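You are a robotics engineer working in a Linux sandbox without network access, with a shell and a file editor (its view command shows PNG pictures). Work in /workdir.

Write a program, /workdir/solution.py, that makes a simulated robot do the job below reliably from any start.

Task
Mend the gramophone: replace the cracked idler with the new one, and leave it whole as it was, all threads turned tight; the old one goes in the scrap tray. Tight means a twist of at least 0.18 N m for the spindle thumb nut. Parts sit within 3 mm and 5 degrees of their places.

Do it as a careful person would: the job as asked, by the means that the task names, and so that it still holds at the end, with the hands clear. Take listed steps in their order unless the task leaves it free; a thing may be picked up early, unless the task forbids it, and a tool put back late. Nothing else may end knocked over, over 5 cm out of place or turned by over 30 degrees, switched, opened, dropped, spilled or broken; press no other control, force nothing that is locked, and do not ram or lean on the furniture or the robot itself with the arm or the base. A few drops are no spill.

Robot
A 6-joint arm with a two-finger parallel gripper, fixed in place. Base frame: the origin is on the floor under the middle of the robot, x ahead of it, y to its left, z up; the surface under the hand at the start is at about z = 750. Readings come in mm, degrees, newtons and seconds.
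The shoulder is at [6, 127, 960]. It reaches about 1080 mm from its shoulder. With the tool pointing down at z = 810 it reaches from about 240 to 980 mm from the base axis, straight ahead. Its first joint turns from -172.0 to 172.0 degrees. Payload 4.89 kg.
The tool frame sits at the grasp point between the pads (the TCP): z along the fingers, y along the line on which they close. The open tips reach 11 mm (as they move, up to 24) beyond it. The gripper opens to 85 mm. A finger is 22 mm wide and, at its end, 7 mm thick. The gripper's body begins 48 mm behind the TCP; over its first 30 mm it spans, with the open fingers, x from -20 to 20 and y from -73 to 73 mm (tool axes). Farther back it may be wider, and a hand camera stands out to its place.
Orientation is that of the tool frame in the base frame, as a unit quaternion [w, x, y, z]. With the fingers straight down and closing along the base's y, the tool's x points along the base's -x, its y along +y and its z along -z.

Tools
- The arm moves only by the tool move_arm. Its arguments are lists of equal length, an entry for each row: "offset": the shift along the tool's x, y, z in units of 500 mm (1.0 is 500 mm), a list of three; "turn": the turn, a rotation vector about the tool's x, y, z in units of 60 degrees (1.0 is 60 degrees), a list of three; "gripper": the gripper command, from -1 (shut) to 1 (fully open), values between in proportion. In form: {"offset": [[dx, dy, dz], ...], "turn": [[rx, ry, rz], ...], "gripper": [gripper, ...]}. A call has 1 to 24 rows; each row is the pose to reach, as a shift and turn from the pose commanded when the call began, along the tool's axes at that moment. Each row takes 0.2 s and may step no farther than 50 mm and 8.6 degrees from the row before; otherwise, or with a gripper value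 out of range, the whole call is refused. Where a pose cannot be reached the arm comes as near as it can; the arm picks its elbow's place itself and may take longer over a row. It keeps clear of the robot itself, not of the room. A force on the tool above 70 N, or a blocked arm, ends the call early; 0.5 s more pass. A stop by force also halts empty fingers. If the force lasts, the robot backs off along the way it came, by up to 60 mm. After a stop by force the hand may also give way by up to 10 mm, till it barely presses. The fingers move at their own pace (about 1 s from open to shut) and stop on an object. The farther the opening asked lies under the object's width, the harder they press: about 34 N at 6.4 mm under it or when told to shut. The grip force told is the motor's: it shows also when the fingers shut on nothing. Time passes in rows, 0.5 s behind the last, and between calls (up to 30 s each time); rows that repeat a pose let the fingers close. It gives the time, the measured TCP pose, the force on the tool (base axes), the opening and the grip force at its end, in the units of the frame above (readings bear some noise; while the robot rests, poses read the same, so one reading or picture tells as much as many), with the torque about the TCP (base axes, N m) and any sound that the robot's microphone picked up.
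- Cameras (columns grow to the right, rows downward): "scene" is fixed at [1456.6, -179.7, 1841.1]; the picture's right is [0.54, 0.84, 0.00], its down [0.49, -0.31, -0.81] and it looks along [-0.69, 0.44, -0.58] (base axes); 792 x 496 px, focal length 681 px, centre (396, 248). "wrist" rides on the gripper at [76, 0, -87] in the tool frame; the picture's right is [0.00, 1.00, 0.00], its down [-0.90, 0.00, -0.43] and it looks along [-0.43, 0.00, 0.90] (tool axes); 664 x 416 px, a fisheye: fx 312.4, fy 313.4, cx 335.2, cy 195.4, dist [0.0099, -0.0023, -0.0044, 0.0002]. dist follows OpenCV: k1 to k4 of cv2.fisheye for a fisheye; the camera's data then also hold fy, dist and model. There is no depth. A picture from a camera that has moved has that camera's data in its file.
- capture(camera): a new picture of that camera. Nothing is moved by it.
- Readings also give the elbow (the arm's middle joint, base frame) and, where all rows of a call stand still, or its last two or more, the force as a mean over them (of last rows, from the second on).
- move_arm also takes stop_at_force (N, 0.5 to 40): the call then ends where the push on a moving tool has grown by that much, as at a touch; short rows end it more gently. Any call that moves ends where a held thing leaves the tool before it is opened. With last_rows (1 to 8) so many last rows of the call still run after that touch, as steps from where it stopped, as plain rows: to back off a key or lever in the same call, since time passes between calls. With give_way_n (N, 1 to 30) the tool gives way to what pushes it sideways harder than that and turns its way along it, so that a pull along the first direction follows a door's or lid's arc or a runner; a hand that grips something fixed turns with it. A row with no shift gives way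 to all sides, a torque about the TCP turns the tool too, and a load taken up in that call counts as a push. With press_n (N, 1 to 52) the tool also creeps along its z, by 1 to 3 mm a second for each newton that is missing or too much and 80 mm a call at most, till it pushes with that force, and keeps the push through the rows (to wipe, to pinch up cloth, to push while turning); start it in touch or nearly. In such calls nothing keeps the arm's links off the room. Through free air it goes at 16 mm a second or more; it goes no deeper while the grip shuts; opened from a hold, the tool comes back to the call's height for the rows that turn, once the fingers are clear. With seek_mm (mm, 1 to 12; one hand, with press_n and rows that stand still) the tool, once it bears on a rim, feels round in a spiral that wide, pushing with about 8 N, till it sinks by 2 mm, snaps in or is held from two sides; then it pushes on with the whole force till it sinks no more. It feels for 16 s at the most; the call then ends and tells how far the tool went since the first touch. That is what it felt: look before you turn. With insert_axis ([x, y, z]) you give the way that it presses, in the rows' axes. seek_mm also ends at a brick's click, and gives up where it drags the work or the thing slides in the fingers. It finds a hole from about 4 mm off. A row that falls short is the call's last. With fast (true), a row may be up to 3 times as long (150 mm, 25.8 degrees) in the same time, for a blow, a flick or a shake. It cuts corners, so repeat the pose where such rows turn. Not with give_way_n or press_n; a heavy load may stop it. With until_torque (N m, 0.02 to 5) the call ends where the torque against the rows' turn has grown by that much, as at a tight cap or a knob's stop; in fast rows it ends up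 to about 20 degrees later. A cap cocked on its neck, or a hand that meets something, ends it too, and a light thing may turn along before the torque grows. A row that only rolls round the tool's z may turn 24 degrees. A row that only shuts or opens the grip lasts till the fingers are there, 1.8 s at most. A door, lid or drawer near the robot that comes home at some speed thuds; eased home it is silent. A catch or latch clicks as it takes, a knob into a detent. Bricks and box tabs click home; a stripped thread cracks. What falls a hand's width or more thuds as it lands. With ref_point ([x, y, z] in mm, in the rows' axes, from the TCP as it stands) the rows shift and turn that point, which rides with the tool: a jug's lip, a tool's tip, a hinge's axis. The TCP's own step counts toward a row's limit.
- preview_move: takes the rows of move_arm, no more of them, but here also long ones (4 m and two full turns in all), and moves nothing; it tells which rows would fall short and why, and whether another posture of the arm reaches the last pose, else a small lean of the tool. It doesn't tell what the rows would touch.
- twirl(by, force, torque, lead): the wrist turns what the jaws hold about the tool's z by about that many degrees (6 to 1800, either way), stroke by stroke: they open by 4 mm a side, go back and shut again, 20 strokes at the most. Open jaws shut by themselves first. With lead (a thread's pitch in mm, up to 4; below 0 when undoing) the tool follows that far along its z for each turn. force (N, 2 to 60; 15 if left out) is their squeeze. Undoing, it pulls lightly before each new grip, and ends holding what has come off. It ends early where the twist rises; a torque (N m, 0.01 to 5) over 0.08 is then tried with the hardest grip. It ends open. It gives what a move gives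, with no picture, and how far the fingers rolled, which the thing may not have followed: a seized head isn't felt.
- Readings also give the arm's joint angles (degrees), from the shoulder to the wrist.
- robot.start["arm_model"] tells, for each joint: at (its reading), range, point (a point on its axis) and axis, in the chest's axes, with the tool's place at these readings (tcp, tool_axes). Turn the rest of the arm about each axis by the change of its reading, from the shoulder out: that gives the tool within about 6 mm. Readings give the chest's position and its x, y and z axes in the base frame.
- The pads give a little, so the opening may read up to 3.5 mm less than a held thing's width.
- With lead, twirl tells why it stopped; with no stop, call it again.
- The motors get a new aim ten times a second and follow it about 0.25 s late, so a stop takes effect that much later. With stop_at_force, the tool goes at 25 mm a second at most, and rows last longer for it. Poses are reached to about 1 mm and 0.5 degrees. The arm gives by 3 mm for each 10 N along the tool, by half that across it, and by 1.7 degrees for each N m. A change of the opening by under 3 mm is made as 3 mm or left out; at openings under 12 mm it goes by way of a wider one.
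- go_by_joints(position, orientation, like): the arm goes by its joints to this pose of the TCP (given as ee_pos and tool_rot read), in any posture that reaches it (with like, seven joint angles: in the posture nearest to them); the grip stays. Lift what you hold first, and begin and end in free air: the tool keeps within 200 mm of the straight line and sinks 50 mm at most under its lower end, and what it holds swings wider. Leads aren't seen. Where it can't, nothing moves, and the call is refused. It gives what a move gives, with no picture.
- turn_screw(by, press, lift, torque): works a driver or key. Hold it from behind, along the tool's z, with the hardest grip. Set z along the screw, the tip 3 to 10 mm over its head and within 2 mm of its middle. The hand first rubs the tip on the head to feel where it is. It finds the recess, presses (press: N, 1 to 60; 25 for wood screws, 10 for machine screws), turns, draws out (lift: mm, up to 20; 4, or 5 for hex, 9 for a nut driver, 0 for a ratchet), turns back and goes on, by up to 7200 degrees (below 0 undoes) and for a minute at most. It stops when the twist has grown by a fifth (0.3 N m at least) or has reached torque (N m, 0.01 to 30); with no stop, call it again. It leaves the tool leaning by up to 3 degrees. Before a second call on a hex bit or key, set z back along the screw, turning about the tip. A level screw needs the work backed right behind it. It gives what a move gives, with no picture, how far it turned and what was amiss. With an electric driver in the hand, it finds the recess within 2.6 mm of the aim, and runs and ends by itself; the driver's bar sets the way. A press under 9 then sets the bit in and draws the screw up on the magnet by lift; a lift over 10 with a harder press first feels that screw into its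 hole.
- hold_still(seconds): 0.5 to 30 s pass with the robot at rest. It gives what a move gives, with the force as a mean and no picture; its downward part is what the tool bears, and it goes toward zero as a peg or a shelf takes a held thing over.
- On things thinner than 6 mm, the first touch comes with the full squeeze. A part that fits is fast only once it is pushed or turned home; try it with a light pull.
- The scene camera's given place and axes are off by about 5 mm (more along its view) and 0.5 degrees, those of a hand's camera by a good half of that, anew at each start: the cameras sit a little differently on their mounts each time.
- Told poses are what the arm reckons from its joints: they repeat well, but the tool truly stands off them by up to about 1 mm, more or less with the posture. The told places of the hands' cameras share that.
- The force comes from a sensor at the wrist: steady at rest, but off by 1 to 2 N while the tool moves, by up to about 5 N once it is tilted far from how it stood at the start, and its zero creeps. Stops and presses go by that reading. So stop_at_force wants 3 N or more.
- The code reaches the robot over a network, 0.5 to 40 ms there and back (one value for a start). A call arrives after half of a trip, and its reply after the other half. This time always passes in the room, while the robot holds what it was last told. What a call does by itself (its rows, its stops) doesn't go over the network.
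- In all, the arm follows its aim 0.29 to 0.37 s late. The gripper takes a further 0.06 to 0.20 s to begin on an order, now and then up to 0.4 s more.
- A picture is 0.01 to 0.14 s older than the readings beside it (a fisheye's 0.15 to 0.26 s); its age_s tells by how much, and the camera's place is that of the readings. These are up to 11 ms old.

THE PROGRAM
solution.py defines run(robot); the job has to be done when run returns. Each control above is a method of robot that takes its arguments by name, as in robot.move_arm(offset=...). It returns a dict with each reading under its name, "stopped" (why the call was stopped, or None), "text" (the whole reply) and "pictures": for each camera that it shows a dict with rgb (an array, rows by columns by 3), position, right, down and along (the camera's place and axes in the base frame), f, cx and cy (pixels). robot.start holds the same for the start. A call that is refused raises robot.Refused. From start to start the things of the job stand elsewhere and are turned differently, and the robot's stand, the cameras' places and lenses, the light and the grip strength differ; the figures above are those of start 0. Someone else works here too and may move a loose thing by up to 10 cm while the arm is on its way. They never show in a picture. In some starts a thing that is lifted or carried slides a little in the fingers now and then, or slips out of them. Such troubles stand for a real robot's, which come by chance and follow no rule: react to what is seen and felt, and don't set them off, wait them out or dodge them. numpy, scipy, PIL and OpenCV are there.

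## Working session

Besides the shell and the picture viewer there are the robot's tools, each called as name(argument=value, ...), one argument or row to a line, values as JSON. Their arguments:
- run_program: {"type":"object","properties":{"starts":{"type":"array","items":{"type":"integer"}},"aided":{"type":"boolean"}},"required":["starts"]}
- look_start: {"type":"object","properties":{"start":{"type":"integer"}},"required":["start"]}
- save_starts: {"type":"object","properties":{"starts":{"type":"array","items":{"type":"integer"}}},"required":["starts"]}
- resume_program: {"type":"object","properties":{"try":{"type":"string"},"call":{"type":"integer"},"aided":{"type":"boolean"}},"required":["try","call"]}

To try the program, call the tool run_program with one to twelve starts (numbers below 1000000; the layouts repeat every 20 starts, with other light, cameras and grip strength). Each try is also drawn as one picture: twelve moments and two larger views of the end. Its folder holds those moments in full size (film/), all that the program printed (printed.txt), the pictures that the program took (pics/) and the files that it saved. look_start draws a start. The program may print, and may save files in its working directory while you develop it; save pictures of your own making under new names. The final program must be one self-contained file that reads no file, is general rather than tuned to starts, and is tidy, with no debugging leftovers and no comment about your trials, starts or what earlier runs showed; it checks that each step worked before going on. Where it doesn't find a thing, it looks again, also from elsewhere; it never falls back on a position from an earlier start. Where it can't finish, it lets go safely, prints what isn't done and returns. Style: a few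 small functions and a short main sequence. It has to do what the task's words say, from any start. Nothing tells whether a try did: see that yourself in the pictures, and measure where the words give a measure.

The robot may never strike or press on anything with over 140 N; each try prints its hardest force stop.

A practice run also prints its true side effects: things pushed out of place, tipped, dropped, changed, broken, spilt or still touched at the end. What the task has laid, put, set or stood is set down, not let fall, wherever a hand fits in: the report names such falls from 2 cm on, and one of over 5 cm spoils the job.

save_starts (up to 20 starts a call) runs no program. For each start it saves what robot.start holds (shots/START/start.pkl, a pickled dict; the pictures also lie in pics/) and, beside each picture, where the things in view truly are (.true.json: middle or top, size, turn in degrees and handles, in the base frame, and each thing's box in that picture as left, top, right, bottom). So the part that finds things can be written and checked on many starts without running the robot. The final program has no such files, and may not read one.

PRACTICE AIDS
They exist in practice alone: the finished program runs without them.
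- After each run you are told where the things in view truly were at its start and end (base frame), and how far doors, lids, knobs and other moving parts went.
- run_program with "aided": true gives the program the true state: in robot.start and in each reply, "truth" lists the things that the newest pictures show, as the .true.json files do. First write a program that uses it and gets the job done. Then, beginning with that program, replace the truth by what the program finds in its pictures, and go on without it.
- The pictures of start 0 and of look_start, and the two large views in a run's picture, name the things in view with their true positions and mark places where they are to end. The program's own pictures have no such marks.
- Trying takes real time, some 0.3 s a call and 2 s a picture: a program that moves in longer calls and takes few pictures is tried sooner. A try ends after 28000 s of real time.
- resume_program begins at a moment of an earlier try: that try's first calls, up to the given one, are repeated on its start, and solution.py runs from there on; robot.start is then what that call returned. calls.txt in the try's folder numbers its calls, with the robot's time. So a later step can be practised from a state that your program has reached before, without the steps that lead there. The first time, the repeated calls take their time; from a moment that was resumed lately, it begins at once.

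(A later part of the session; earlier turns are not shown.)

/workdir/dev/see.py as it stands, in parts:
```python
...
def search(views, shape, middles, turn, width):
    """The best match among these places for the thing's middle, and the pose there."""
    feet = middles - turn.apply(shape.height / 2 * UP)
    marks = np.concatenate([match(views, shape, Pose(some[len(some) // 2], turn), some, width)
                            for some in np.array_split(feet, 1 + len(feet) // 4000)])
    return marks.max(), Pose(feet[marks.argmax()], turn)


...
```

run_program(
  starts=[9,10,11,12,13,14,15,16,17,18,19,1],
  aided=true,
)

```text
start 9: the program ran to its end; ended at 856 s after 281 calls; force stops 0; side effects: none; picture: runs/018_start9/film.png
truly, at the start (base frame, mm): gramophone middle [205.0, 424.0, 819.0], turned -15.0 degrees; new idler middle [404.0, 442.0, 771.0], turned -15.0 degrees; gramophone platter middle [176.0, 432.0, 843.0], turned -15.0 degrees; spindle thumb nut middle [176.0, 432.0, 872.0], turned -15.0 degrees; scrap top [418.0, 303.0, 765.0], turned -15.0 degrees; nutcracker lever middle [-250.0, 708.0, 946.0], turned to -95.0 degrees (shut -95.0, open 0.0); nutcracker middle [-250.0, 585.0, 784.0], turned 0.0 degrees; masa ball middle [51.0, 801.0, 783.0]; pastry dough middle [-90.0, 870.0, 783.0]; pastry board middle [-50.0, 870.0, 758.0], turned -90.0 degrees; cherry stoner plunger middle [-440.0, 570.0, 937.0], slid to -0.0 (shut 0.0, open 34.0); masa ball middle [61.0, 891.0, 783.0]; scrap cup middle [-245.0, 850.0, 780.0], turned -90.0 degrees
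truly, at the end (base frame, mm): gramophone middle [204.0, 424.0, 819.0], turned -15.0 degrees; gramophone platter middle [176.0, 432.0, 843.0], turned -15.0 degrees; spindle thumb nut middle [175.0, 432.0, 872.0], turned 23.0 degrees; cracked idler middle [419.0, 302.0, 775.0], turned -15.0 degrees; scrap top [418.0, 303.0, 765.0], turned -15.0 degrees; repair board middle [268.0, 428.0, 755.0], turned -15.0 degrees; scrap tray middle [418.0, 303.0, 770.0], turned -15.0 degrees; gramophone leaflet middle [326.0, 786.0, 883.0], turned 4.0 degrees; masa ball middle [51.0, 801.0, 783.0]
truly, parts that move: nutcracker lever turns from -95 (shut) to 0 (open) degrees: -95 at the start, -95 to -95 on the way, -95 at the end; cherry stoner plunger slides from 0 (shut) to 34 (open) mm: -0 at the start, -0 to -0 on the way, -0 at the end

start 10: the program ran to its end; ended at 733 s after 252 calls; force stops 0; side effects: none; picture: runs/018_start10/film.png
truly, at the start (base frame, mm): gramophone middle [242.0, 461.0, 819.0], turned 9.0 degrees; new idler middle [416.0, 561.0, 771.0], turned 9.0 degrees; gramophone platter middle [212.0, 457.0, 843.0], turned 9.0 degrees; spindle thumb nut middle [212.0, 457.0, 872.0], turned 9.0 degrees; scrap top [487.0, 441.0, 765.0], turned 9.0 degrees; repair board middle [298.0, 491.0, 755.0], turned 9.0 degrees; scrap tray middle [487.0, 441.0, 770.0], turned 9.0 degrees
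truly, at the end (base frame, mm): gramophone middle [242.0, 461.0, 819.0], turned 10.0 degrees; gramophone platter middle [212.0, 456.0, 843.0], turned 9.0 degrees; spindle thumb nut middle [212.0, 456.0, 872.0], turned -140.0 degrees; cracked idler middle [485.0, 441.0, 775.0], turned 9.0 degrees; scrap top [487.0, 441.0, 765.0], turned 9.0 degrees; repair board middle [298.0, 491.0, 755.0], turned 9.0 degrees; scrap tray middle [487.0, 441.0, 770.0], turned 9.0 degrees; gramophone leaflet middle [320.0, 855.0, 883.0], turned 0.0 degrees
truly, parts that move: nutcracker lever turns from -95 (shut) to 0 (open) degrees: -95 at the start, -95 to -95 on the way, -95 at the end

start 11: the program ran to its end; ended at 828 s after 257 calls; force stops 0; side effects: none; picture: runs/018_start11/film.png
truly, at the start (base frame, mm): gramophone middle [171.0, 604.0, 819.0], turned -12.0 degrees; new idler middle [370.0, 632.0, 771.0], turned -12.0 degrees; gramophone platter middle [142.0, 611.0, 843.0], turned -12.0 degrees; spindle thumb nut middle [142.0, 611.0, 872.0], turned -12.0 degrees; scrap top [390.0, 494.0, 765.0], turned -12.0 degrees; scrap tray middle [390.0, 494.0, 770.0], turned -12.0 degrees
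truly, at the end (base frame, mm): gramophone middle [171.0, 604.0, 819.0], turned -12.0 degrees; gramophone platter middle [142.0, 611.0, 843.0], turned -12.0 degrees; spindle thumb nut middle [142.0, 611.0, 872.0], turned 104.0 degrees; cracked idler middle [391.0, 494.0, 775.0], turned -12.0 degrees; scrap top [390.0, 494.0, 765.0], turned -12.0 degrees; repair board middle [234.0, 611.0, 755.0], turned -12.0 degrees; scrap tray middle [390.0, 494.0, 770.0], turned -12.0 degrees; masa ball middle [51.0, 951.0, 783.0]; gramophone leaflet middle [326.0, 958.0, 883.0], turned 0.0 degrees
truly, parts that move: nutcracker lever turns from -95 (shut) to 0 (open) degrees: -95 at the start, -95 to -95 on the way, -95 at the end

start 12: the program ran to its end; ended at 841 s after 255 calls; force stops 0; side effects: none; picture: runs/018_start12/film.png
truly, at the start (base frame, mm): gramophone middle [379.0, 633.0, 819.0], turned 2.0 degrees; new idler middle [564.0, 710.0, 771.0], turned 2.0 degrees; gramophone platter middle [349.0, 632.0, 843.0], turned 2.0 degrees; spindle thumb nut middle [349.0, 632.0, 872.0], turned 2.0 degrees; scrap top [619.0, 582.0, 765.0], turned 2.0 degrees
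truly, at the end (base frame, mm): gramophone middle [378.0, 633.0, 819.0], turned 2.0 degrees; gramophone platter middle [348.0, 632.0, 843.0], turned 3.0 degrees; spindle thumb nut middle [348.0, 632.0, 872.0], turned -136.0 degrees; cracked idler middle [618.0, 580.0, 775.0], turned 2.0 degrees; scrap top [619.0, 582.0, 765.0], turned 2.0 degrees; repair board middle [438.0, 655.0, 755.0], turned 2.0 degrees; scrap tray middle [619.0, 582.0, 770.0], turned 2.0 degrees; gramophone leaflet middle [425.0, 1010.0, 883.0], turned 3.0 degrees
truly, parts that move: nutcracker lever turns from -95 (shut) to 0 (open) degrees: -95 at the start, -95 to -95 on the way, -95 at the end

start 13: the program ran to its end; ended at 780 s after 252 calls; force stops 0; side effects: none; picture: runs/018_start13/film.png
truly, at the start (base frame, mm): gramophone middle [337.0, 475.0, 819.0], turned 0.0 degrees; new idler middle [526.0, 544.0, 771.0], turned 0.0 degrees; gramophone platter middle [307.0, 475.0, 843.0], turned 0.0 degrees; spindle thumb nut middle [307.0, 475.0, 872.0], turned 0.0 degrees; scrap top [575.0, 413.0, 765.0], turned 0.0 degrees; scrap tray middle [575.0, 413.0, 770.0], turned 0.0 degrees; repair board middle [397.0, 495.0, 755.0], turned 0.0 degrees
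truly, at the end (base frame, mm): gramophone middle [337.0, 475.0, 819.0], turned 0.0 degrees; gramophone platter middle [307.0, 476.0, 843.0], turned 0.0 degrees; spindle thumb nut middle [307.0, 476.0, 872.0], turned -157.0 degrees; cracked idler middle [574.0, 413.0, 775.0], turned 0.0 degrees; scrap top [575.0, 413.0, 765.0], turned 0.0 degrees; repair board middle [397.0, 495.0, 755.0], turned 0.0 degrees; scrap tray middle [575.0, 413.0, 770.0], turned 0.0 degrees; gramophone leaflet middle [430.0, 823.0, 883.0], turned -1.0 degrees; masa ball middle [151.0, 801.0, 783.0]
truly, parts that move: nutcracker lever turns from -95 (shut) to 0 (open) degrees: -95 at the start, -95 to -95 on the way, -95 at the end; cherry stoner plunger slides from 0 (shut) to 34 (open) mm: -0 at the start, -0 to -0 on the way, -0 at the end

start 14: the program ran to its end; ended at 834 s after 263 calls; force stops 0; side effects: none; picture: runs/018_start14/film.png
truly, at the start (base frame, mm): gramophone middle [255.0, 514.0, 819.0], turned 9.0 degrees; new idler middle [430.0, 613.0, 771.0], turned 9.0 degrees; gramophone platter middle [226.0, 509.0, 843.0], turned 9.0 degrees; spindle thumb nut middle [226.0, 509.0, 872.0], turned 9.0 degrees; scrap top [500.0, 493.0, 765.0], turned 9.0 degrees; scrap tray middle [500.0, 493.0, 770.0], turned 9.0 degrees
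truly, at the end (base frame, mm): gramophone middle [255.0, 514.0, 819.0], turned 9.0 degrees; gramophone platter middle [225.0, 508.0, 843.0], turned 9.0 degrees; spindle thumb nut middle [225.0, 509.0, 872.0], turned -102.0 degrees; cracked idler middle [500.0, 492.0, 775.0], turned 9.0 degrees; scrap top [500.0, 493.0, 765.0], turned 9.0 degrees; repair board middle [311.0, 543.0, 755.0], turned 9.0 degrees; scrap tray middle [500.0, 493.0, 770.0], turned 9.0 degrees; gramophone leaflet middle [378.0, 871.0, 883.0], turned -1.0 degrees; masa ball middle [101.0, 851.0, 783.0]
truly, parts that move: nutcracker lever turns from -95 (shut) to 0 (open) degrees: -95 at the start, -95 to -95 on the way, -95 at the end; cherry stoner plunger slides from 0 (shut) to 34 (open) mm: -0 at the start, -0 to -0 on the way, -0 at the end

start 15: the program ran to its end; ended at 773 s after 252 calls; force stops 0; side effects: none; picture: runs/018_start15/film.png
truly, at the start (base frame, mm): gramophone middle [313.0, 572.0, 819.0], turned 7.0 degrees; new idler middle [491.0, 665.0, 771.0], turned 7.0 degrees; gramophone platter middle [283.0, 569.0, 843.0], turned 7.0 degrees; spindle thumb nut middle [283.0, 569.0, 872.0], turned 7.0 degrees; scrap top [557.0, 542.0, 765.0], turned 7.0 degrees; repair board middle [370.0, 600.0, 755.0], turned 7.0 degrees
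truly, at the end (base frame, mm): gramophone middle [313.0, 572.0, 819.0], turned 7.0 degrees; gramophone platter middle [284.0, 569.0, 843.0], turned 7.0 degrees; spindle thumb nut middle [283.0, 568.0, 872.0], turned 15.0 degrees; cracked idler middle [557.0, 540.0, 775.0], turned 7.0 degrees; scrap top [557.0, 542.0, 765.0], turned 7.0 degrees; repair board middle [370.0, 600.0, 755.0], turned 7.0 degrees; scrap tray middle [557.0, 542.0, 770.0], turned 7.0 degrees; gramophone leaflet middle [423.0, 942.0, 883.0], turned 1.0 degrees
truly, parts that move: nutcracker lever turns from -95 (shut) to 0 (open) degrees: -95 at the start, -95 to -95 on the way, -95 at the end; cherry stoner plunger slides from 0 (shut) to 34 (open) mm: -0 at the start, -0 to -0 on the way, -0 at the end

start 16: the program ran to its end; ended at 768 s after 252 calls; force stops 0; side effects: none; picture: runs/018_start16/film.png
truly, at the start (base frame, mm): gramophone middle [219.0, 670.0, 819.0], turned 0.0 degrees; new idler middle [407.0, 740.0, 771.0], turned 0.0 degrees; gramophone platter middle [189.0, 670.0, 843.0], turned 0.0 degrees; spindle thumb nut middle [189.0, 670.0, 872.0], turned 0.0 degrees; scrap top [457.0, 610.0, 765.0], turned 0.0 degrees; cherry stoner plunger middle [-390.0, 770.0, 937.0], slid to -0.0 (shut 0.0, open 34.0); nutcracker middle [-200.0, 785.0, 784.0], turned 0.0 degrees; nutcracker lever middle [-200.0, 908.0, 946.0], turned to -95.0 degrees (shut -95.0, open 0.0); cherry stoner middle [-390.0, 780.0, 822.0], turned 0.0 degrees
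truly, at the end (base frame, mm): gramophone middle [219.0, 670.0, 819.0], turned 0.0 degrees; gramophone platter middle [189.0, 670.0, 843.0], turned 0.0 degrees; spindle thumb nut middle [189.0, 670.0, 872.0], turned -108.0 degrees; cracked idler middle [458.0, 609.0, 775.0], turned 0.0 degrees; scrap top [457.0, 610.0, 765.0], turned 0.0 degrees; repair board middle [279.0, 690.0, 755.0], turned 0.0 degrees; scrap tray middle [457.0, 610.0, 770.0], turned 0.0 degrees; masa ball middle [101.0, 1001.0, 783.0]; gramophone leaflet middle [373.0, 1013.0, 883.0], turned 0.0 degrees
truly, parts that move: cherry stoner plunger slides from 0 (shut) to 34 (open) mm: -0 at the start, -0 to -0 on the way, -0 at the end; nutcracker lever turns from -95 (shut) to 0 (open) degrees: -95 at the start, -95 to -95 on the way, -95 at the end

start 17: the program ran to its end; ended at 871 s after 253 calls; force stops 0; side effects: none; picture: runs/018_start17/film.png
truly, at the start (base frame, mm): gramophone middle [183.0, 518.0, 819.0], turned 4.0 degrees; new idler middle [366.0, 600.0, 771.0], turned 4.0 degrees; gramophone platter middle [153.0, 516.0, 843.0], turned 4.0 degrees; spindle thumb nut middle [153.0, 516.0, 872.0], turned 4.0 degrees; scrap top [424.0, 474.0, 765.0], turned 4.0 degrees; scrap tray middle [424.0, 474.0, 770.0], turned 4.0 degrees
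truly, at the end (base frame, mm): gramophone middle [182.0, 517.0, 819.0], turned 4.0 degrees; gramophone platter middle [152.0, 515.0, 843.0], turned 5.0 degrees; spindle thumb nut middle [153.0, 515.0, 872.0], turned -128.0 degrees; cracked idler middle [424.0, 472.0, 775.0], turned 4.0 degrees; scrap top [424.0, 474.0, 765.0], turned 4.0 degrees; repair board middle [241.0, 542.0, 755.0], turned 4.0 degrees; scrap tray middle [424.0, 474.0, 770.0], turned 4.0 degrees; gramophone leaflet middle [327.0, 848.0, 883.0], turned 2.0 degrees; masa ball middle [51.0, 851.0, 783.0]
truly, parts that move: nutcracker lever turns from -95 (shut) to 0 (open) degrees: -95 at the start, -95 to -95 on the way, -95 at the end; cherry stoner plunger slides from 0 (shut) to 34 (open) mm: -0 at the start, -0 to -0 on the way, -0 at the end

start 18: the program ran to its end; ended at 777 s after 251 calls; force stops 0; side effects: none; picture: runs/018_start18/film.png
truly, at the start (base frame, mm): gramophone middle [288.0, 656.0, 819.0], turned -3.0 degrees; new idler middle [479.0, 718.0, 771.0], turned -3.0 degrees; gramophone platter middle [258.0, 657.0, 843.0], turned -3.0 degrees; spindle thumb nut middle [258.0, 657.0, 872.0], turned -3.0 degrees; scrap top [523.0, 586.0, 765.0], turned -3.0 degrees
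truly, at the end (base frame, mm): gramophone middle [288.0, 656.0, 819.0], turned -2.0 degrees; gramophone platter middle [258.0, 657.0, 843.0], turned -2.0 degrees; spindle thumb nut middle [258.0, 657.0, 872.0], turned 54.0 degrees; cracked idler middle [524.0, 584.0, 775.0], turned -2.0 degrees; scrap top [523.0, 585.0, 765.0], turned -3.0 degrees; repair board middle [349.0, 673.0, 755.0], turned -3.0 degrees; scrap tray middle [523.0, 585.0, 770.0], turned -3.0 degrees; gramophone leaflet middle [322.0, 997.0, 883.0], turned 1.0 degrees
truly, parts that move: nutcracker lever turns from -95 (shut) to 0 (open) degrees: -95 at the start, -95 to -95 on the way, -95 at the end

start 19: the program crashed; ended at 275 s after 49 calls; force stops 0; side effects: none; picture: runs/018_start19/film.png
truly, at the start (base frame, mm): gramophone middle [221.0, 424.0, 819.0], turned 2.0 degrees; new idler middle [406.0, 499.0, 771.0], turned 2.0 degrees; gramophone platter middle [191.0, 423.0, 843.0], turned 2.0 degrees; spindle thumb nut middle [191.0, 423.0, 872.0], turned 2.0 degrees; scrap top [460.0, 371.0, 765.0], turned 2.0 degrees; scrap tray middle [460.0, 371.0, 770.0], turned 2.0 degrees
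truly, at the end (base frame, mm): gramophone middle [221.0, 424.0, 819.0], turned 2.0 degrees; new idler middle [407.0, 499.0, 771.0], turned 2.0 degrees; gramophone platter middle [191.0, 423.0, 843.0], turned 2.0 degrees; spindle thumb nut middle [28.0, 339.0, 768.0], turned -134.0 degrees; scrap top [460.0, 371.0, 765.0], turned 2.0 degrees; repair board middle [280.0, 446.0, 755.0], turned 2.0 degrees; nutcracker middle [-200.0, 635.0, 784.0], turned 0.0 degrees
Traceback (most recent call last):
  File "solution.py", line 636, in run
    bring(bench, NUT, (-165, -80), within=25)
    ~~~~~^^^^^^^^^^^^^^^^^^^^^^^^^^^^^^^^^^^^
  File "solution.py", line 693, in g
    try: out = f(*a, **k)
               ~^^^^^^^^^
  File "solution.py", line 596, in bring
    pose = bench.find(shape)
  File "solution.py", line 463, in find
    self.travel(within_reach(spot), yaw)
    ~~~~~~~~~~~^^^^^^^^^^^^^^^^^^^^^^^^^
  File "solution.py", line 406, in travel
    arm.move(track, (yaw, 0), step=20 if arm.held else 35)
    ~~~~~~~~^^^^^^^^^^^^^^^^^^^^^^^^^^^^^^^^^^^^^^^^^^^^^^
  File "solution.py", line 312, in move
    raise Trouble(f"the arm fell short of {rows[-1].foot.round()}: {self.reading['stopped']}")
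<run_path>.Trouble: the arm fell short of [ 28. 339. 932.]: None

start 1: the program ran to its end; ended at 828 s after 272 calls; force stops 0; side effects: none; picture: runs/018_start1/film.png
truly, at the start (base frame, mm): gramophone middle [111.0, 599.0, 819.0], turned -7.0 degrees; new idler middle [306.0, 645.0, 771.0], turned -7.0 degrees; gramophone platter middle [81.0, 603.0, 843.0], turned -7.0 degrees; spindle thumb nut middle [81.0, 603.0, 872.0], turned -7.0 degrees; scrap top [340.0, 510.0, 765.0], turned -7.0 degrees; scrap tray middle [340.0, 510.0, 770.0], turned -7.0 degrees
truly, at the end (base frame, mm): gramophone middle [111.0, 599.0, 819.0], turned -7.0 degrees; gramophone platter middle [81.0, 603.0, 843.0], turned -7.0 degrees; spindle thumb nut middle [81.0, 603.0, 872.0], turned -76.0 degrees; cracked idler middle [340.0, 509.0, 775.0], turned -7.0 degrees; scrap top [340.0, 510.0, 765.0], turned -7.0 degrees; repair board middle [173.0, 611.0, 755.0], turned -7.0 degrees; scrap tray middle [340.0, 510.0, 770.0], turned -7.0 degrees; masa ball middle [1.0, 901.0, 783.0]; gramophone leaflet middle [277.0, 929.0, 883.0], turned -1.0 degrees; nutcracker lever middle [-300.0, 808.0, 946.0], turned to -95.0 degrees (shut -95.0, open 0.0)
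truly, parts that move: nutcracker lever turns from -95 (shut) to 0 (open) degrees: -95 at the start, -95 to -95 on the way, -95 at the end; cherry stoner plunger slides from 0 (shut) to 34 (open) mm: -0 at the start, -0 to -0 on the way, -0 at the end
Trying again: the nut is still on its thread.
```

```bash
cd /workdir; cat > summ.py <<'E'
import sys,re,glob,numpy as np
for d in sorted(sum((glob.glob(a) for a in sys.argv[1:]),[])):
    L=open(d+'/log.txt').read().splitlines(); ev=[]; ms=[]
    for l in L:
        if 'TROUBLE' in l or 'NONE' in l: ev.append(l.strip()[:170])
        m=re.search(r'measure \d+ (.*?) \[.* m ([\d.]+)(?: err (\[.*?\]))?',l)
        if m:
            ms.append(float(m[2]))
            if m[3] and np.abs(eval(m[3])).max()>2.4 or float(m[2])<.72: ev.append(l.strip()[:150])
        if 'press_n' in l: ev.append('seek '+re.sub(r'.*goal (\[.*?\]) at (\[.*?\]).*row \d+: (.{30}).*?(\w+ inhand.*)?$',r'\1 \2 \3',l)[:110])
        m=re.search(r'(\w+) inhand (\[.*?\]) (\d+)',l)
        if m and 'press_n' not in l and (np.abs(eval(m[2])).max()>2.4 or int(m[3])>2): ev.append('slid '+m[0])
    print(d,'minmatch',min(ms,default=0)); [print('    ',e) for e in ev]
E
python3 summ.py 'runs/018_*'; tail -5 runs/018_start19/log.txt | cut -c1-200; tail -3 runs/018_start19/calls.txt
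```

```text
runs/018_start1 minmatch 0.85
     seek [43.0, 564.0, 871.4] [42.9, 563.2, 855.6] it sank and bears again, or is
     seek [80.4, 604.1, 920.0] [80.0, 602.8, 874.3] it sank and bears again, or is
runs/018_start10 minmatch 0.84
     slid nut inhand [1.5, -0.6, 3.1] 0
     slid platter inhand [0.4, -0.2, 7.8] 0
     slid platter inhand [0.6, 0.3, 4.1] 0
     seek [212.6, 456.9, 879.1] [213.2, 456.1, 879.2] it sank and bears again, or is
runs/018_start11 minmatch 0.87
     seek [100.0, 575.2, 872.2] [99.4, 575.2, 855.6] it sank and bears again, or is
     seek [140.9, 611.5, 920.7] [140.9, 610.2, 874.5] it sank and bears again, or is
     seek [140.8, 611.7, 903.6] [141.1, 610.7, 899.8] it sank and bears again, or is
runs/018_start12 minmatch 0.83
     seek [318.0, 586.9, 872.6] [317.3, 586.6, 855.8] it sank and bears again, or is
runs/018_start13 minmatch 0.8
     slid nut inhand [-0.9, 0.1, 2.8] 0
     slid platter inhand [-1.0, -0.2, 4.9] 0
     seek [273.0, 432.4, 872.5] [273.0, 431.6, 856.0] it sank and bears again, or is
runs/018_start14 minmatch 0.83
     slid platter inhand [0.5, -0.5, 2.6] 0
     measure 24 scrap tray [498.5, 490.5, 762.8] tilt 0.0 m 0.99 err [-1.5, -2.5, 1.8] true tilt 0
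     measure 34 new idler NONE [427.5, 612.9, 771.0] {'name': 'new idler', 'centre': [507.0, 640.0, 771.0], 'size': [49.0, 49.0, 20.0], 'yaw': 17.0, 'tilt': 0, 'foot_top_z': [
     seek [199.6, 460.3, 872.3] [199.5, 461.2, 856.0] it sank and bears again, or is
runs/018_start15 minmatch 0.83
     measure 24 scrap tray [558.8, 541.5, 758.1] tilt 0.0 m 1.0 err [1.8, -0.5, -2.9] true tilt 0
     seek [255.2, 521.6, 871.8] [254.7, 520.5, 856.0] it sank and bears again, or is
runs/018_start16 minmatch 0.84
     slid nut inhand [0.0, -0.2, 3.1] 1
     seek [156.6, 626.7, 873.6] [156.7, 626.1, 856.6] it sank and bears again, or is
runs/018_start17 minmatch 0.81
runs/018_start18 minmatch 0.83
runs/018_start19 minmatch 0.96
     TROUBLE in bring the arm fell short of [ 28. 339. 932.]: None
runs/018_start9 minmatch 0.82
     measure 12 thumb nut NONE [-7.6, 399.7, 768.0] {'name': 'spindle thumb nut', 'centre': [-4.0, 466.0, 768.0], 'size': [26.0, 26.0, 14.0], 'yaw': 45.0, 'tilt': 0, 'foot_top
     seek [132.7, 399.1, 872.5] [132.2, 398.6, 856.1] it sank and bears again, or is
     seek [175.3, 433.6, 920.1] [175.0, 432.0, 874.0] it sank and bears again, or is
twirl_nut [[191.2, 422.9, 865.6], -1, [0.6, 0.15, 0.15, 0.15, 0.15]]
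  twirl 254.0 [190.8, 422.7, 904.6] -750.0 [-0.03, -0.01, 0.0] it has come off its thread and is still held
lower [[27.9, 338.8, 761.0], None]
  send 268.1 {'stop_at_force': 5} goal [27.9, 338.8, 773.0] at [27.7, 339.2, 788.1] op 25.9 F [-0.3, -0.1, 1.1] stopped in row 18: the force on the tool chan thumb nut inhand [-0.3, -0.1, 1.1] 0
TROUBLE in bring the arm fell short of [ 28. 339. 932.]: None
47 272.1 s move_arm
48 273.5 s move_arm
49 275.0 s move_arm
```

```bash
cd /workdir && cat dev/see.py && cat build.sh
```

```text
"""Mend the gramophone: nut off, platter off, idlers swapped, platter on, nut tight.

Lengths are in mm and angles in degrees, in the robot's base frame unless said otherwise.
"""
from typing import NamedTuple

import cv2
import numpy as np
from scipy.optimize import least_squares
from scipy.spatial.transform import Rotation

UP = np.array([0.0, 0.0, 1.0])

# ---------------------------------------------------------------- the things

# Colours as brightness, yellowness and redness, in the units of View.colour; brass pales where it glints.
GROUND, BRASS, HOLE, SILVER, BLACK, TAN, MAT, CREAM, RED, BLUE = range(10)
COLOURS = np.array([(0, 0.9, 0.6), (0, 3, 1), (-0.7, 0.8, 0.4), (0, 0.2, 0.2), (-2.4, 0.4, 0.2),
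                    (0, 1.6, 1.3), (-1.2, 0.3, 0.3), (0.8, 0.4, 0.2), (-0.8, 0, 3.5), (-0.3, -1.5, -1)])
LOOKS = np.stack([COLOURS, COLOURS], 1)
LOOKS[BRASS, 1] = (1.8, 1.3, 0.3)


class Shape(NamedTuple):
    name: str
    solids: tuple           # (radius, bottom, top, colour); later ones lie over earlier ones
    tilts: tuple = (0,)     # the ways in which it can come to rest
    grip: float = 0         # height of the TCP over its foot when it is held
    width: float = 0        # what the jaws close on
    aspect: float = 1       # length over width
    squareness: float = 2   # 2 is round
    around: int = GROUND

    @property
    def radius(self):
        return max(solid[0] for solid in self.solids)

    @property
    def step(self):
        """How closely spaced the places are at which it is looked for."""
        return 3 if self.radius < 40 else 6

    @property
    def height(self):
        return max(solid[2] for solid in self.solids)


def idler(name, tyre):
    solids = ((25, 1, 8, tyre), (20.2, 0, 8, SILVER), (8, 8, 20, BRASS), (3, 0, 20, HOLE))
    return Shape(name, solids, (0, 180, 145, 90), grip=34, width=15)


OLD, NEW = idler("cracked idler", TAN), idler("new idler", BLACK)
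NUT = Shape("thumb nut", ((7.5, 0, 4, BRASS), (14, 3.5, 14, BRASS), (4.4, 0, 14, HOLE)),
            (0, 90), grip=26, width=26)
PLATTER = Shape("platter", ((84.5, 28, 28, MAT), (19.8, 28, 43, CREAM)),
                (0, 12, 24, 36), grip=52.5, width=37)
DECK = Shape("gramophone", ((98, 0, 0, CREAM),), aspect=1.31, squareness=60, around=RED)
TRAY = Shape("scrap tray", ((50, 0, 18, BLUE),), aspect=1.2, squareness=12)


class Pose(NamedTuple):
    foot: np.ndarray
    turn: Rotation = Rotation.identity()

    def at(self, points):
        return self.foot + self.turn.apply(points)

    def local(self, points):
        return (points - self.foot) @ self.turn.as_matrix()

    @property
    def tilt(self):
        return np.degrees(np.arccos(np.clip(self.turn.apply(UP)[2], -1, 1)))


def turned(yaw, tilt=0):
    return Rotation.from_euler("yz", [tilt, yaw], degrees=True)


def unit(vectors):
    return vectors / (np.linalg.norm(vectors, axis=-1, keepdims=True) + 1e-9)


def circle(count):
    angles = np.arange(count) * 2 * np.pi / count
    return np.stack([np.cos(angles), np.sin(angles), np.zeros(count)], -1)


def reach_of(shape, points):
    """How far out from the shape's axis the points lie, counted in its own outline."""
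    return np.linalg.norm(points[..., :2] / [shape.aspect, 1], shape.squareness, axis=-1)


def rims(shape):
    """Points on the upper and lower rim of each solid, and the rim's direction there."""
    points, tangents = [], []
    for radius, bottom, top, _ in shape.solids:
        ring = circle(int(min(8 + 2 * radius, 120)))
        ring *= radius / reach_of(shape, ring)[:, None]
        for level in {bottom, top}:
            points.append(ring + level * UP)
            tangents.append(np.roll(ring, -1, 0) - np.roll(ring, 1, 0))
    return np.vstack(points), np.vstack(tangents)


def colour_along(shape, points, rays):
    """The first colour that rays through these points meet."""
    colours, nearest = np.full(len(points), shape.around), np.full(len(points), 1e9)
    for radius, bottom, top, colour in shape.solids:
        runs = (np.linspace(bottom, top, 16) - points[:, 2:]) / (rays[:, 2:] + 1e-9)
        inside = reach_of(shape, points[:, None] + runs[..., None] * rays[:, None]) < radius
        entry = np.where(inside, runs, np.inf).min(1)
        colours[entry <= nearest] = colour
        nearest = np.minimum(nearest, entry)
    return colours


def edges(shape, pose, eye):
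    """The colour edges that show from the eye: points and normals in the shape's frame, colour steps."""
    points, tangents = rims(shape)
    rays = unit(points - pose.local(eye))
    normals = unit(np.cross(tangents, rays))
    ahead, behind = (colour_along(shape, points + side * normals, rays) for side in (0.3, -0.3))
    shown = ahead != behind
    steps = LOOKS[ahead[shown]] - LOOKS[behind[shown]]
    return points[shown], normals[shown], steps / (steps ** 2).sum(-1, keepdims=True)


# ---------------------------------------------------------------- seeing

FINGERTIP = 24          # how far the fingers reach beyond the TCP


class View:
    """A picture with its camera; mount is the camera's shift and turn off its told place."""

    def __init__(self, picture, mount=np.zeros(6), hand=None, opening=0):
        self.camera, self.mount, self.hand, self.opening = picture, mount, hand, opening
        self.axes = np.array([picture["right"], picture["down"], picture["along"]], float)
        red, green, blue = cv2.split(cv2.GaussianBlur(picture["rgb"].astype(np.float32), (0, 0), 0.8))
        total = red + green + blue + 30
        self.colour = cv2.merge([np.log(total) / 0.5, (green - blue) / total / 0.07, (red - green) / total / 0.12])

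    @property
    def eye(self):
        return self.camera["position"] + self.mount[:3] @ self.axes

    def project(self, points, mount=None):
        mount = self.mount if mount is None else mount
        seen = ((points - self.camera["position"]) @ self.axes.T - mount[:3]) \
            @ Rotation.from_rotvec(mount[3:], degrees=True).as_matrix()
        if "dist" in self.camera:
            off = np.hypot(seen[..., 0], seen[..., 1]) + 1e-9
            angle = np.arctan2(off, seen[..., 2])
            scale = angle * np.polyval([*self.camera["dist"][::-1], 1], angle ** 2) / off
        else:
            scale = 1 / np.maximum(seen[..., 2], 1)
        focal = [self.camera["f"], self.camera.get("fy", self.camera["f"])]
        return seen[..., :2] * scale[..., None] * focal + [self.camera["cx"], self.camera["cy"]]

    def sample(self, pixels):
        return cv2.remap(self.colour, pixels.astype(np.float32), None, cv2.INTER_LINEAR, borderMode=cv2.BORDER_REPLICATE)

    def shows(self, points, pixels):
        """Whether points lie in the picture and not behind the fingers."""
        shown = ((pixels > 2) & (pixels < np.array(self.colour.shape[1::-1]) - 3)).all(-1)
        if self.hand is None:
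            return shown
        eye = self.hand.local(self.eye)
        rays = self.hand.local(points) - eye
        tips = eye + rays * ((FINGERTIP - eye[2]) / np.maximum(rays[..., 2:], FINGERTIP - eye[2]))
        return shown & (tips[..., 0] > -45) & ((tips[..., 0] > 14) | (abs(tips[..., 1]) < self.opening / 2 - 1))


def match(views, shape, pose, feet=None, width=1.5):
    """How well the pictures bear out the shape's edges, from -1 to 1; one figure for each foot."""
    feet = pose.foot[None] if feet is None else feet
    marks = []
    for view in views:
        points, normals, steps = edges(shape, pose, view.eye)
        points, normals = feet[:, None] + pose.turn.apply(points), pose.turn.apply(normals) * width
        ahead, behind = view.project(points + normals), view.project(points - normals)
        change = view.sample(ahead) - view.sample(behind)
        agree = np.clip(1.5 * np.einsum("fec,elc->lfe", change, steps).max(0), -1, 1)
        shown = view.shows(points, ahead)
        marks.append((agree * shown).sum(1) / np.maximum(shown.sum(1), 0.7 * len(steps)))
    return np.mean(marks, 0)


def trace(view, shape, pose, reach):
    """Follow each edge along its normal to where the picture shows it."""
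    points, normals, steps = edges(shape, pose, view.eye)
    pixels = view.project(pose.at(points))
    across = unit(view.project(pose.at(points + normals)) - pixels)
    shifts = np.arange(-reach, reach + 0.1, 0.25)
    profile = view.sample(pixels[:, None] + shifts[:, None] * across[:, None])
    slope = np.einsum("esc,elc->les", profile[:, 6:] - profile[:, :-6], steps).max(0)
    best, strength = slope.argmax(1), slope.max(1)
    good = view.shows(pose.at(points), pixels) & (strength > 0.12) & (best > 0) & (best < slope.shape[1] - 1)
    return points[good], (pixels + shifts[best + 3, None] * across)[good], across[good]


def fit(views, shape, pose, slack, mount_slack=np.zeros(6), reaches=(6, 3, 2)):
    """Fit the pose, and the views' mount if it has slack, to the pictured edges.

    Slack is the spread allowed in x, y, z and in the turns about them.
    """
    spread, mount = np.r_[slack, mount_slack], views[0].mount
    free, start, change = spread > 0, pose, np.zeros(12)

    def moved(amounts):
        change[free] = amounts * spread[free]
        return Pose(start.foot + change[:3], Rotation.from_rotvec(change[3:6], degrees=True) * start.turn)

    def misfit(amounts):
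        trial = moved(amounts)
        gaps = [((view.project(trial.at(points), mount + change[6:]) - pixels) * across).sum(1)
                for view, (points, pixels, across) in zip(views, traced)]
        return np.concatenate([np.arctan(gap * 3 / reach) * reach / 3 for gap in gaps] + [amounts])

    amounts = np.zeros(free.sum())
    for reach in reaches:
        traced = [trace(view, shape, pose, reach) for view in views]
        amounts = least_squares(misfit, amounts).x
        pose = moved(amounts)
        for view in views:
            view.mount = mount + change[6:]
    return pose


def search(views, shape, middles, turn, width):
    """The best match among these places for the thing's middle, and the pose there."""
    feet = middles - turn.apply(shape.height / 2 * UP)
    marks = np.concatenate([match(views, shape, Pose(some[len(some) // 2], turn), some, width)
                            for some in np.array_split(feet, 1 + len(feet) // 4000)])
    return marks.max(), Pose(feet[marks.argmax()], turn)


def measure(views, shape, middle, turns):
    """The pose near the middle that all views agree on best, or None."""
    step, results = shape.step, []
    places = grid(middle, 4 * step, step, np.arange(-5, 6) * step * 1.3)
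    rough = sorted((search(views, shape, places, turn, 0.8 * step) for turn in turns), key=lambda entry: -entry[0])
    for _, pose in rough[:3]:
        tipping = 0 if shape.aspect > 1 or shape is not PLATTER and pose.tilt % 180 < 1 else 10
        pose = fit(views, shape, pose, (5, 5, 5, tipping, tipping, 5 * (shape.aspect > 1)))
        results.append((match(views, shape, pose, width=step / 2.5)[0], pose))
    mark, pose = max(results, key=lambda entry: entry[0])
    if shape is NUT and pose.tilt < 1 and collar_shows(views, pose) > 0.22:
        pose = fit(views, NUT, Pose(pose.at(NUT.height * UP), turned(0, 180)), (3, 3, 5, 0, 0, 0))
    return pose if mark > 0.55 else None


def collar_shows(views, pose):
    """How uneven the nut's upper face is: its top is smooth, its underside bears a collar."""
    spokes = pose.foot + circle(24)[:, None] * np.linspace(7, 10.5, 8)[:, None] + NUT.height * UP
    return min(np.median(np.ptp(view.sample(view.project(spokes))[..., 0], axis=1)) for view in views)


def grid(middle, span, step, rises=(0,)):
    across = np.arange(-(span // step), span // step + 1) * step
    return middle + np.stack(np.meshgrid(across, across, rises), -1).reshape(-1, 3)
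#!/bin/sh
# build.sh final | dev [extra file]
cd /workdir
if [ "$1" = final ]; then cat dev/see.py dev/act.py > solution.py; else cat dev/see.py dev/act.py dev/hook.py $2 > solution.py; fi
python3 -c "import solution" && wc -l solution.py
```

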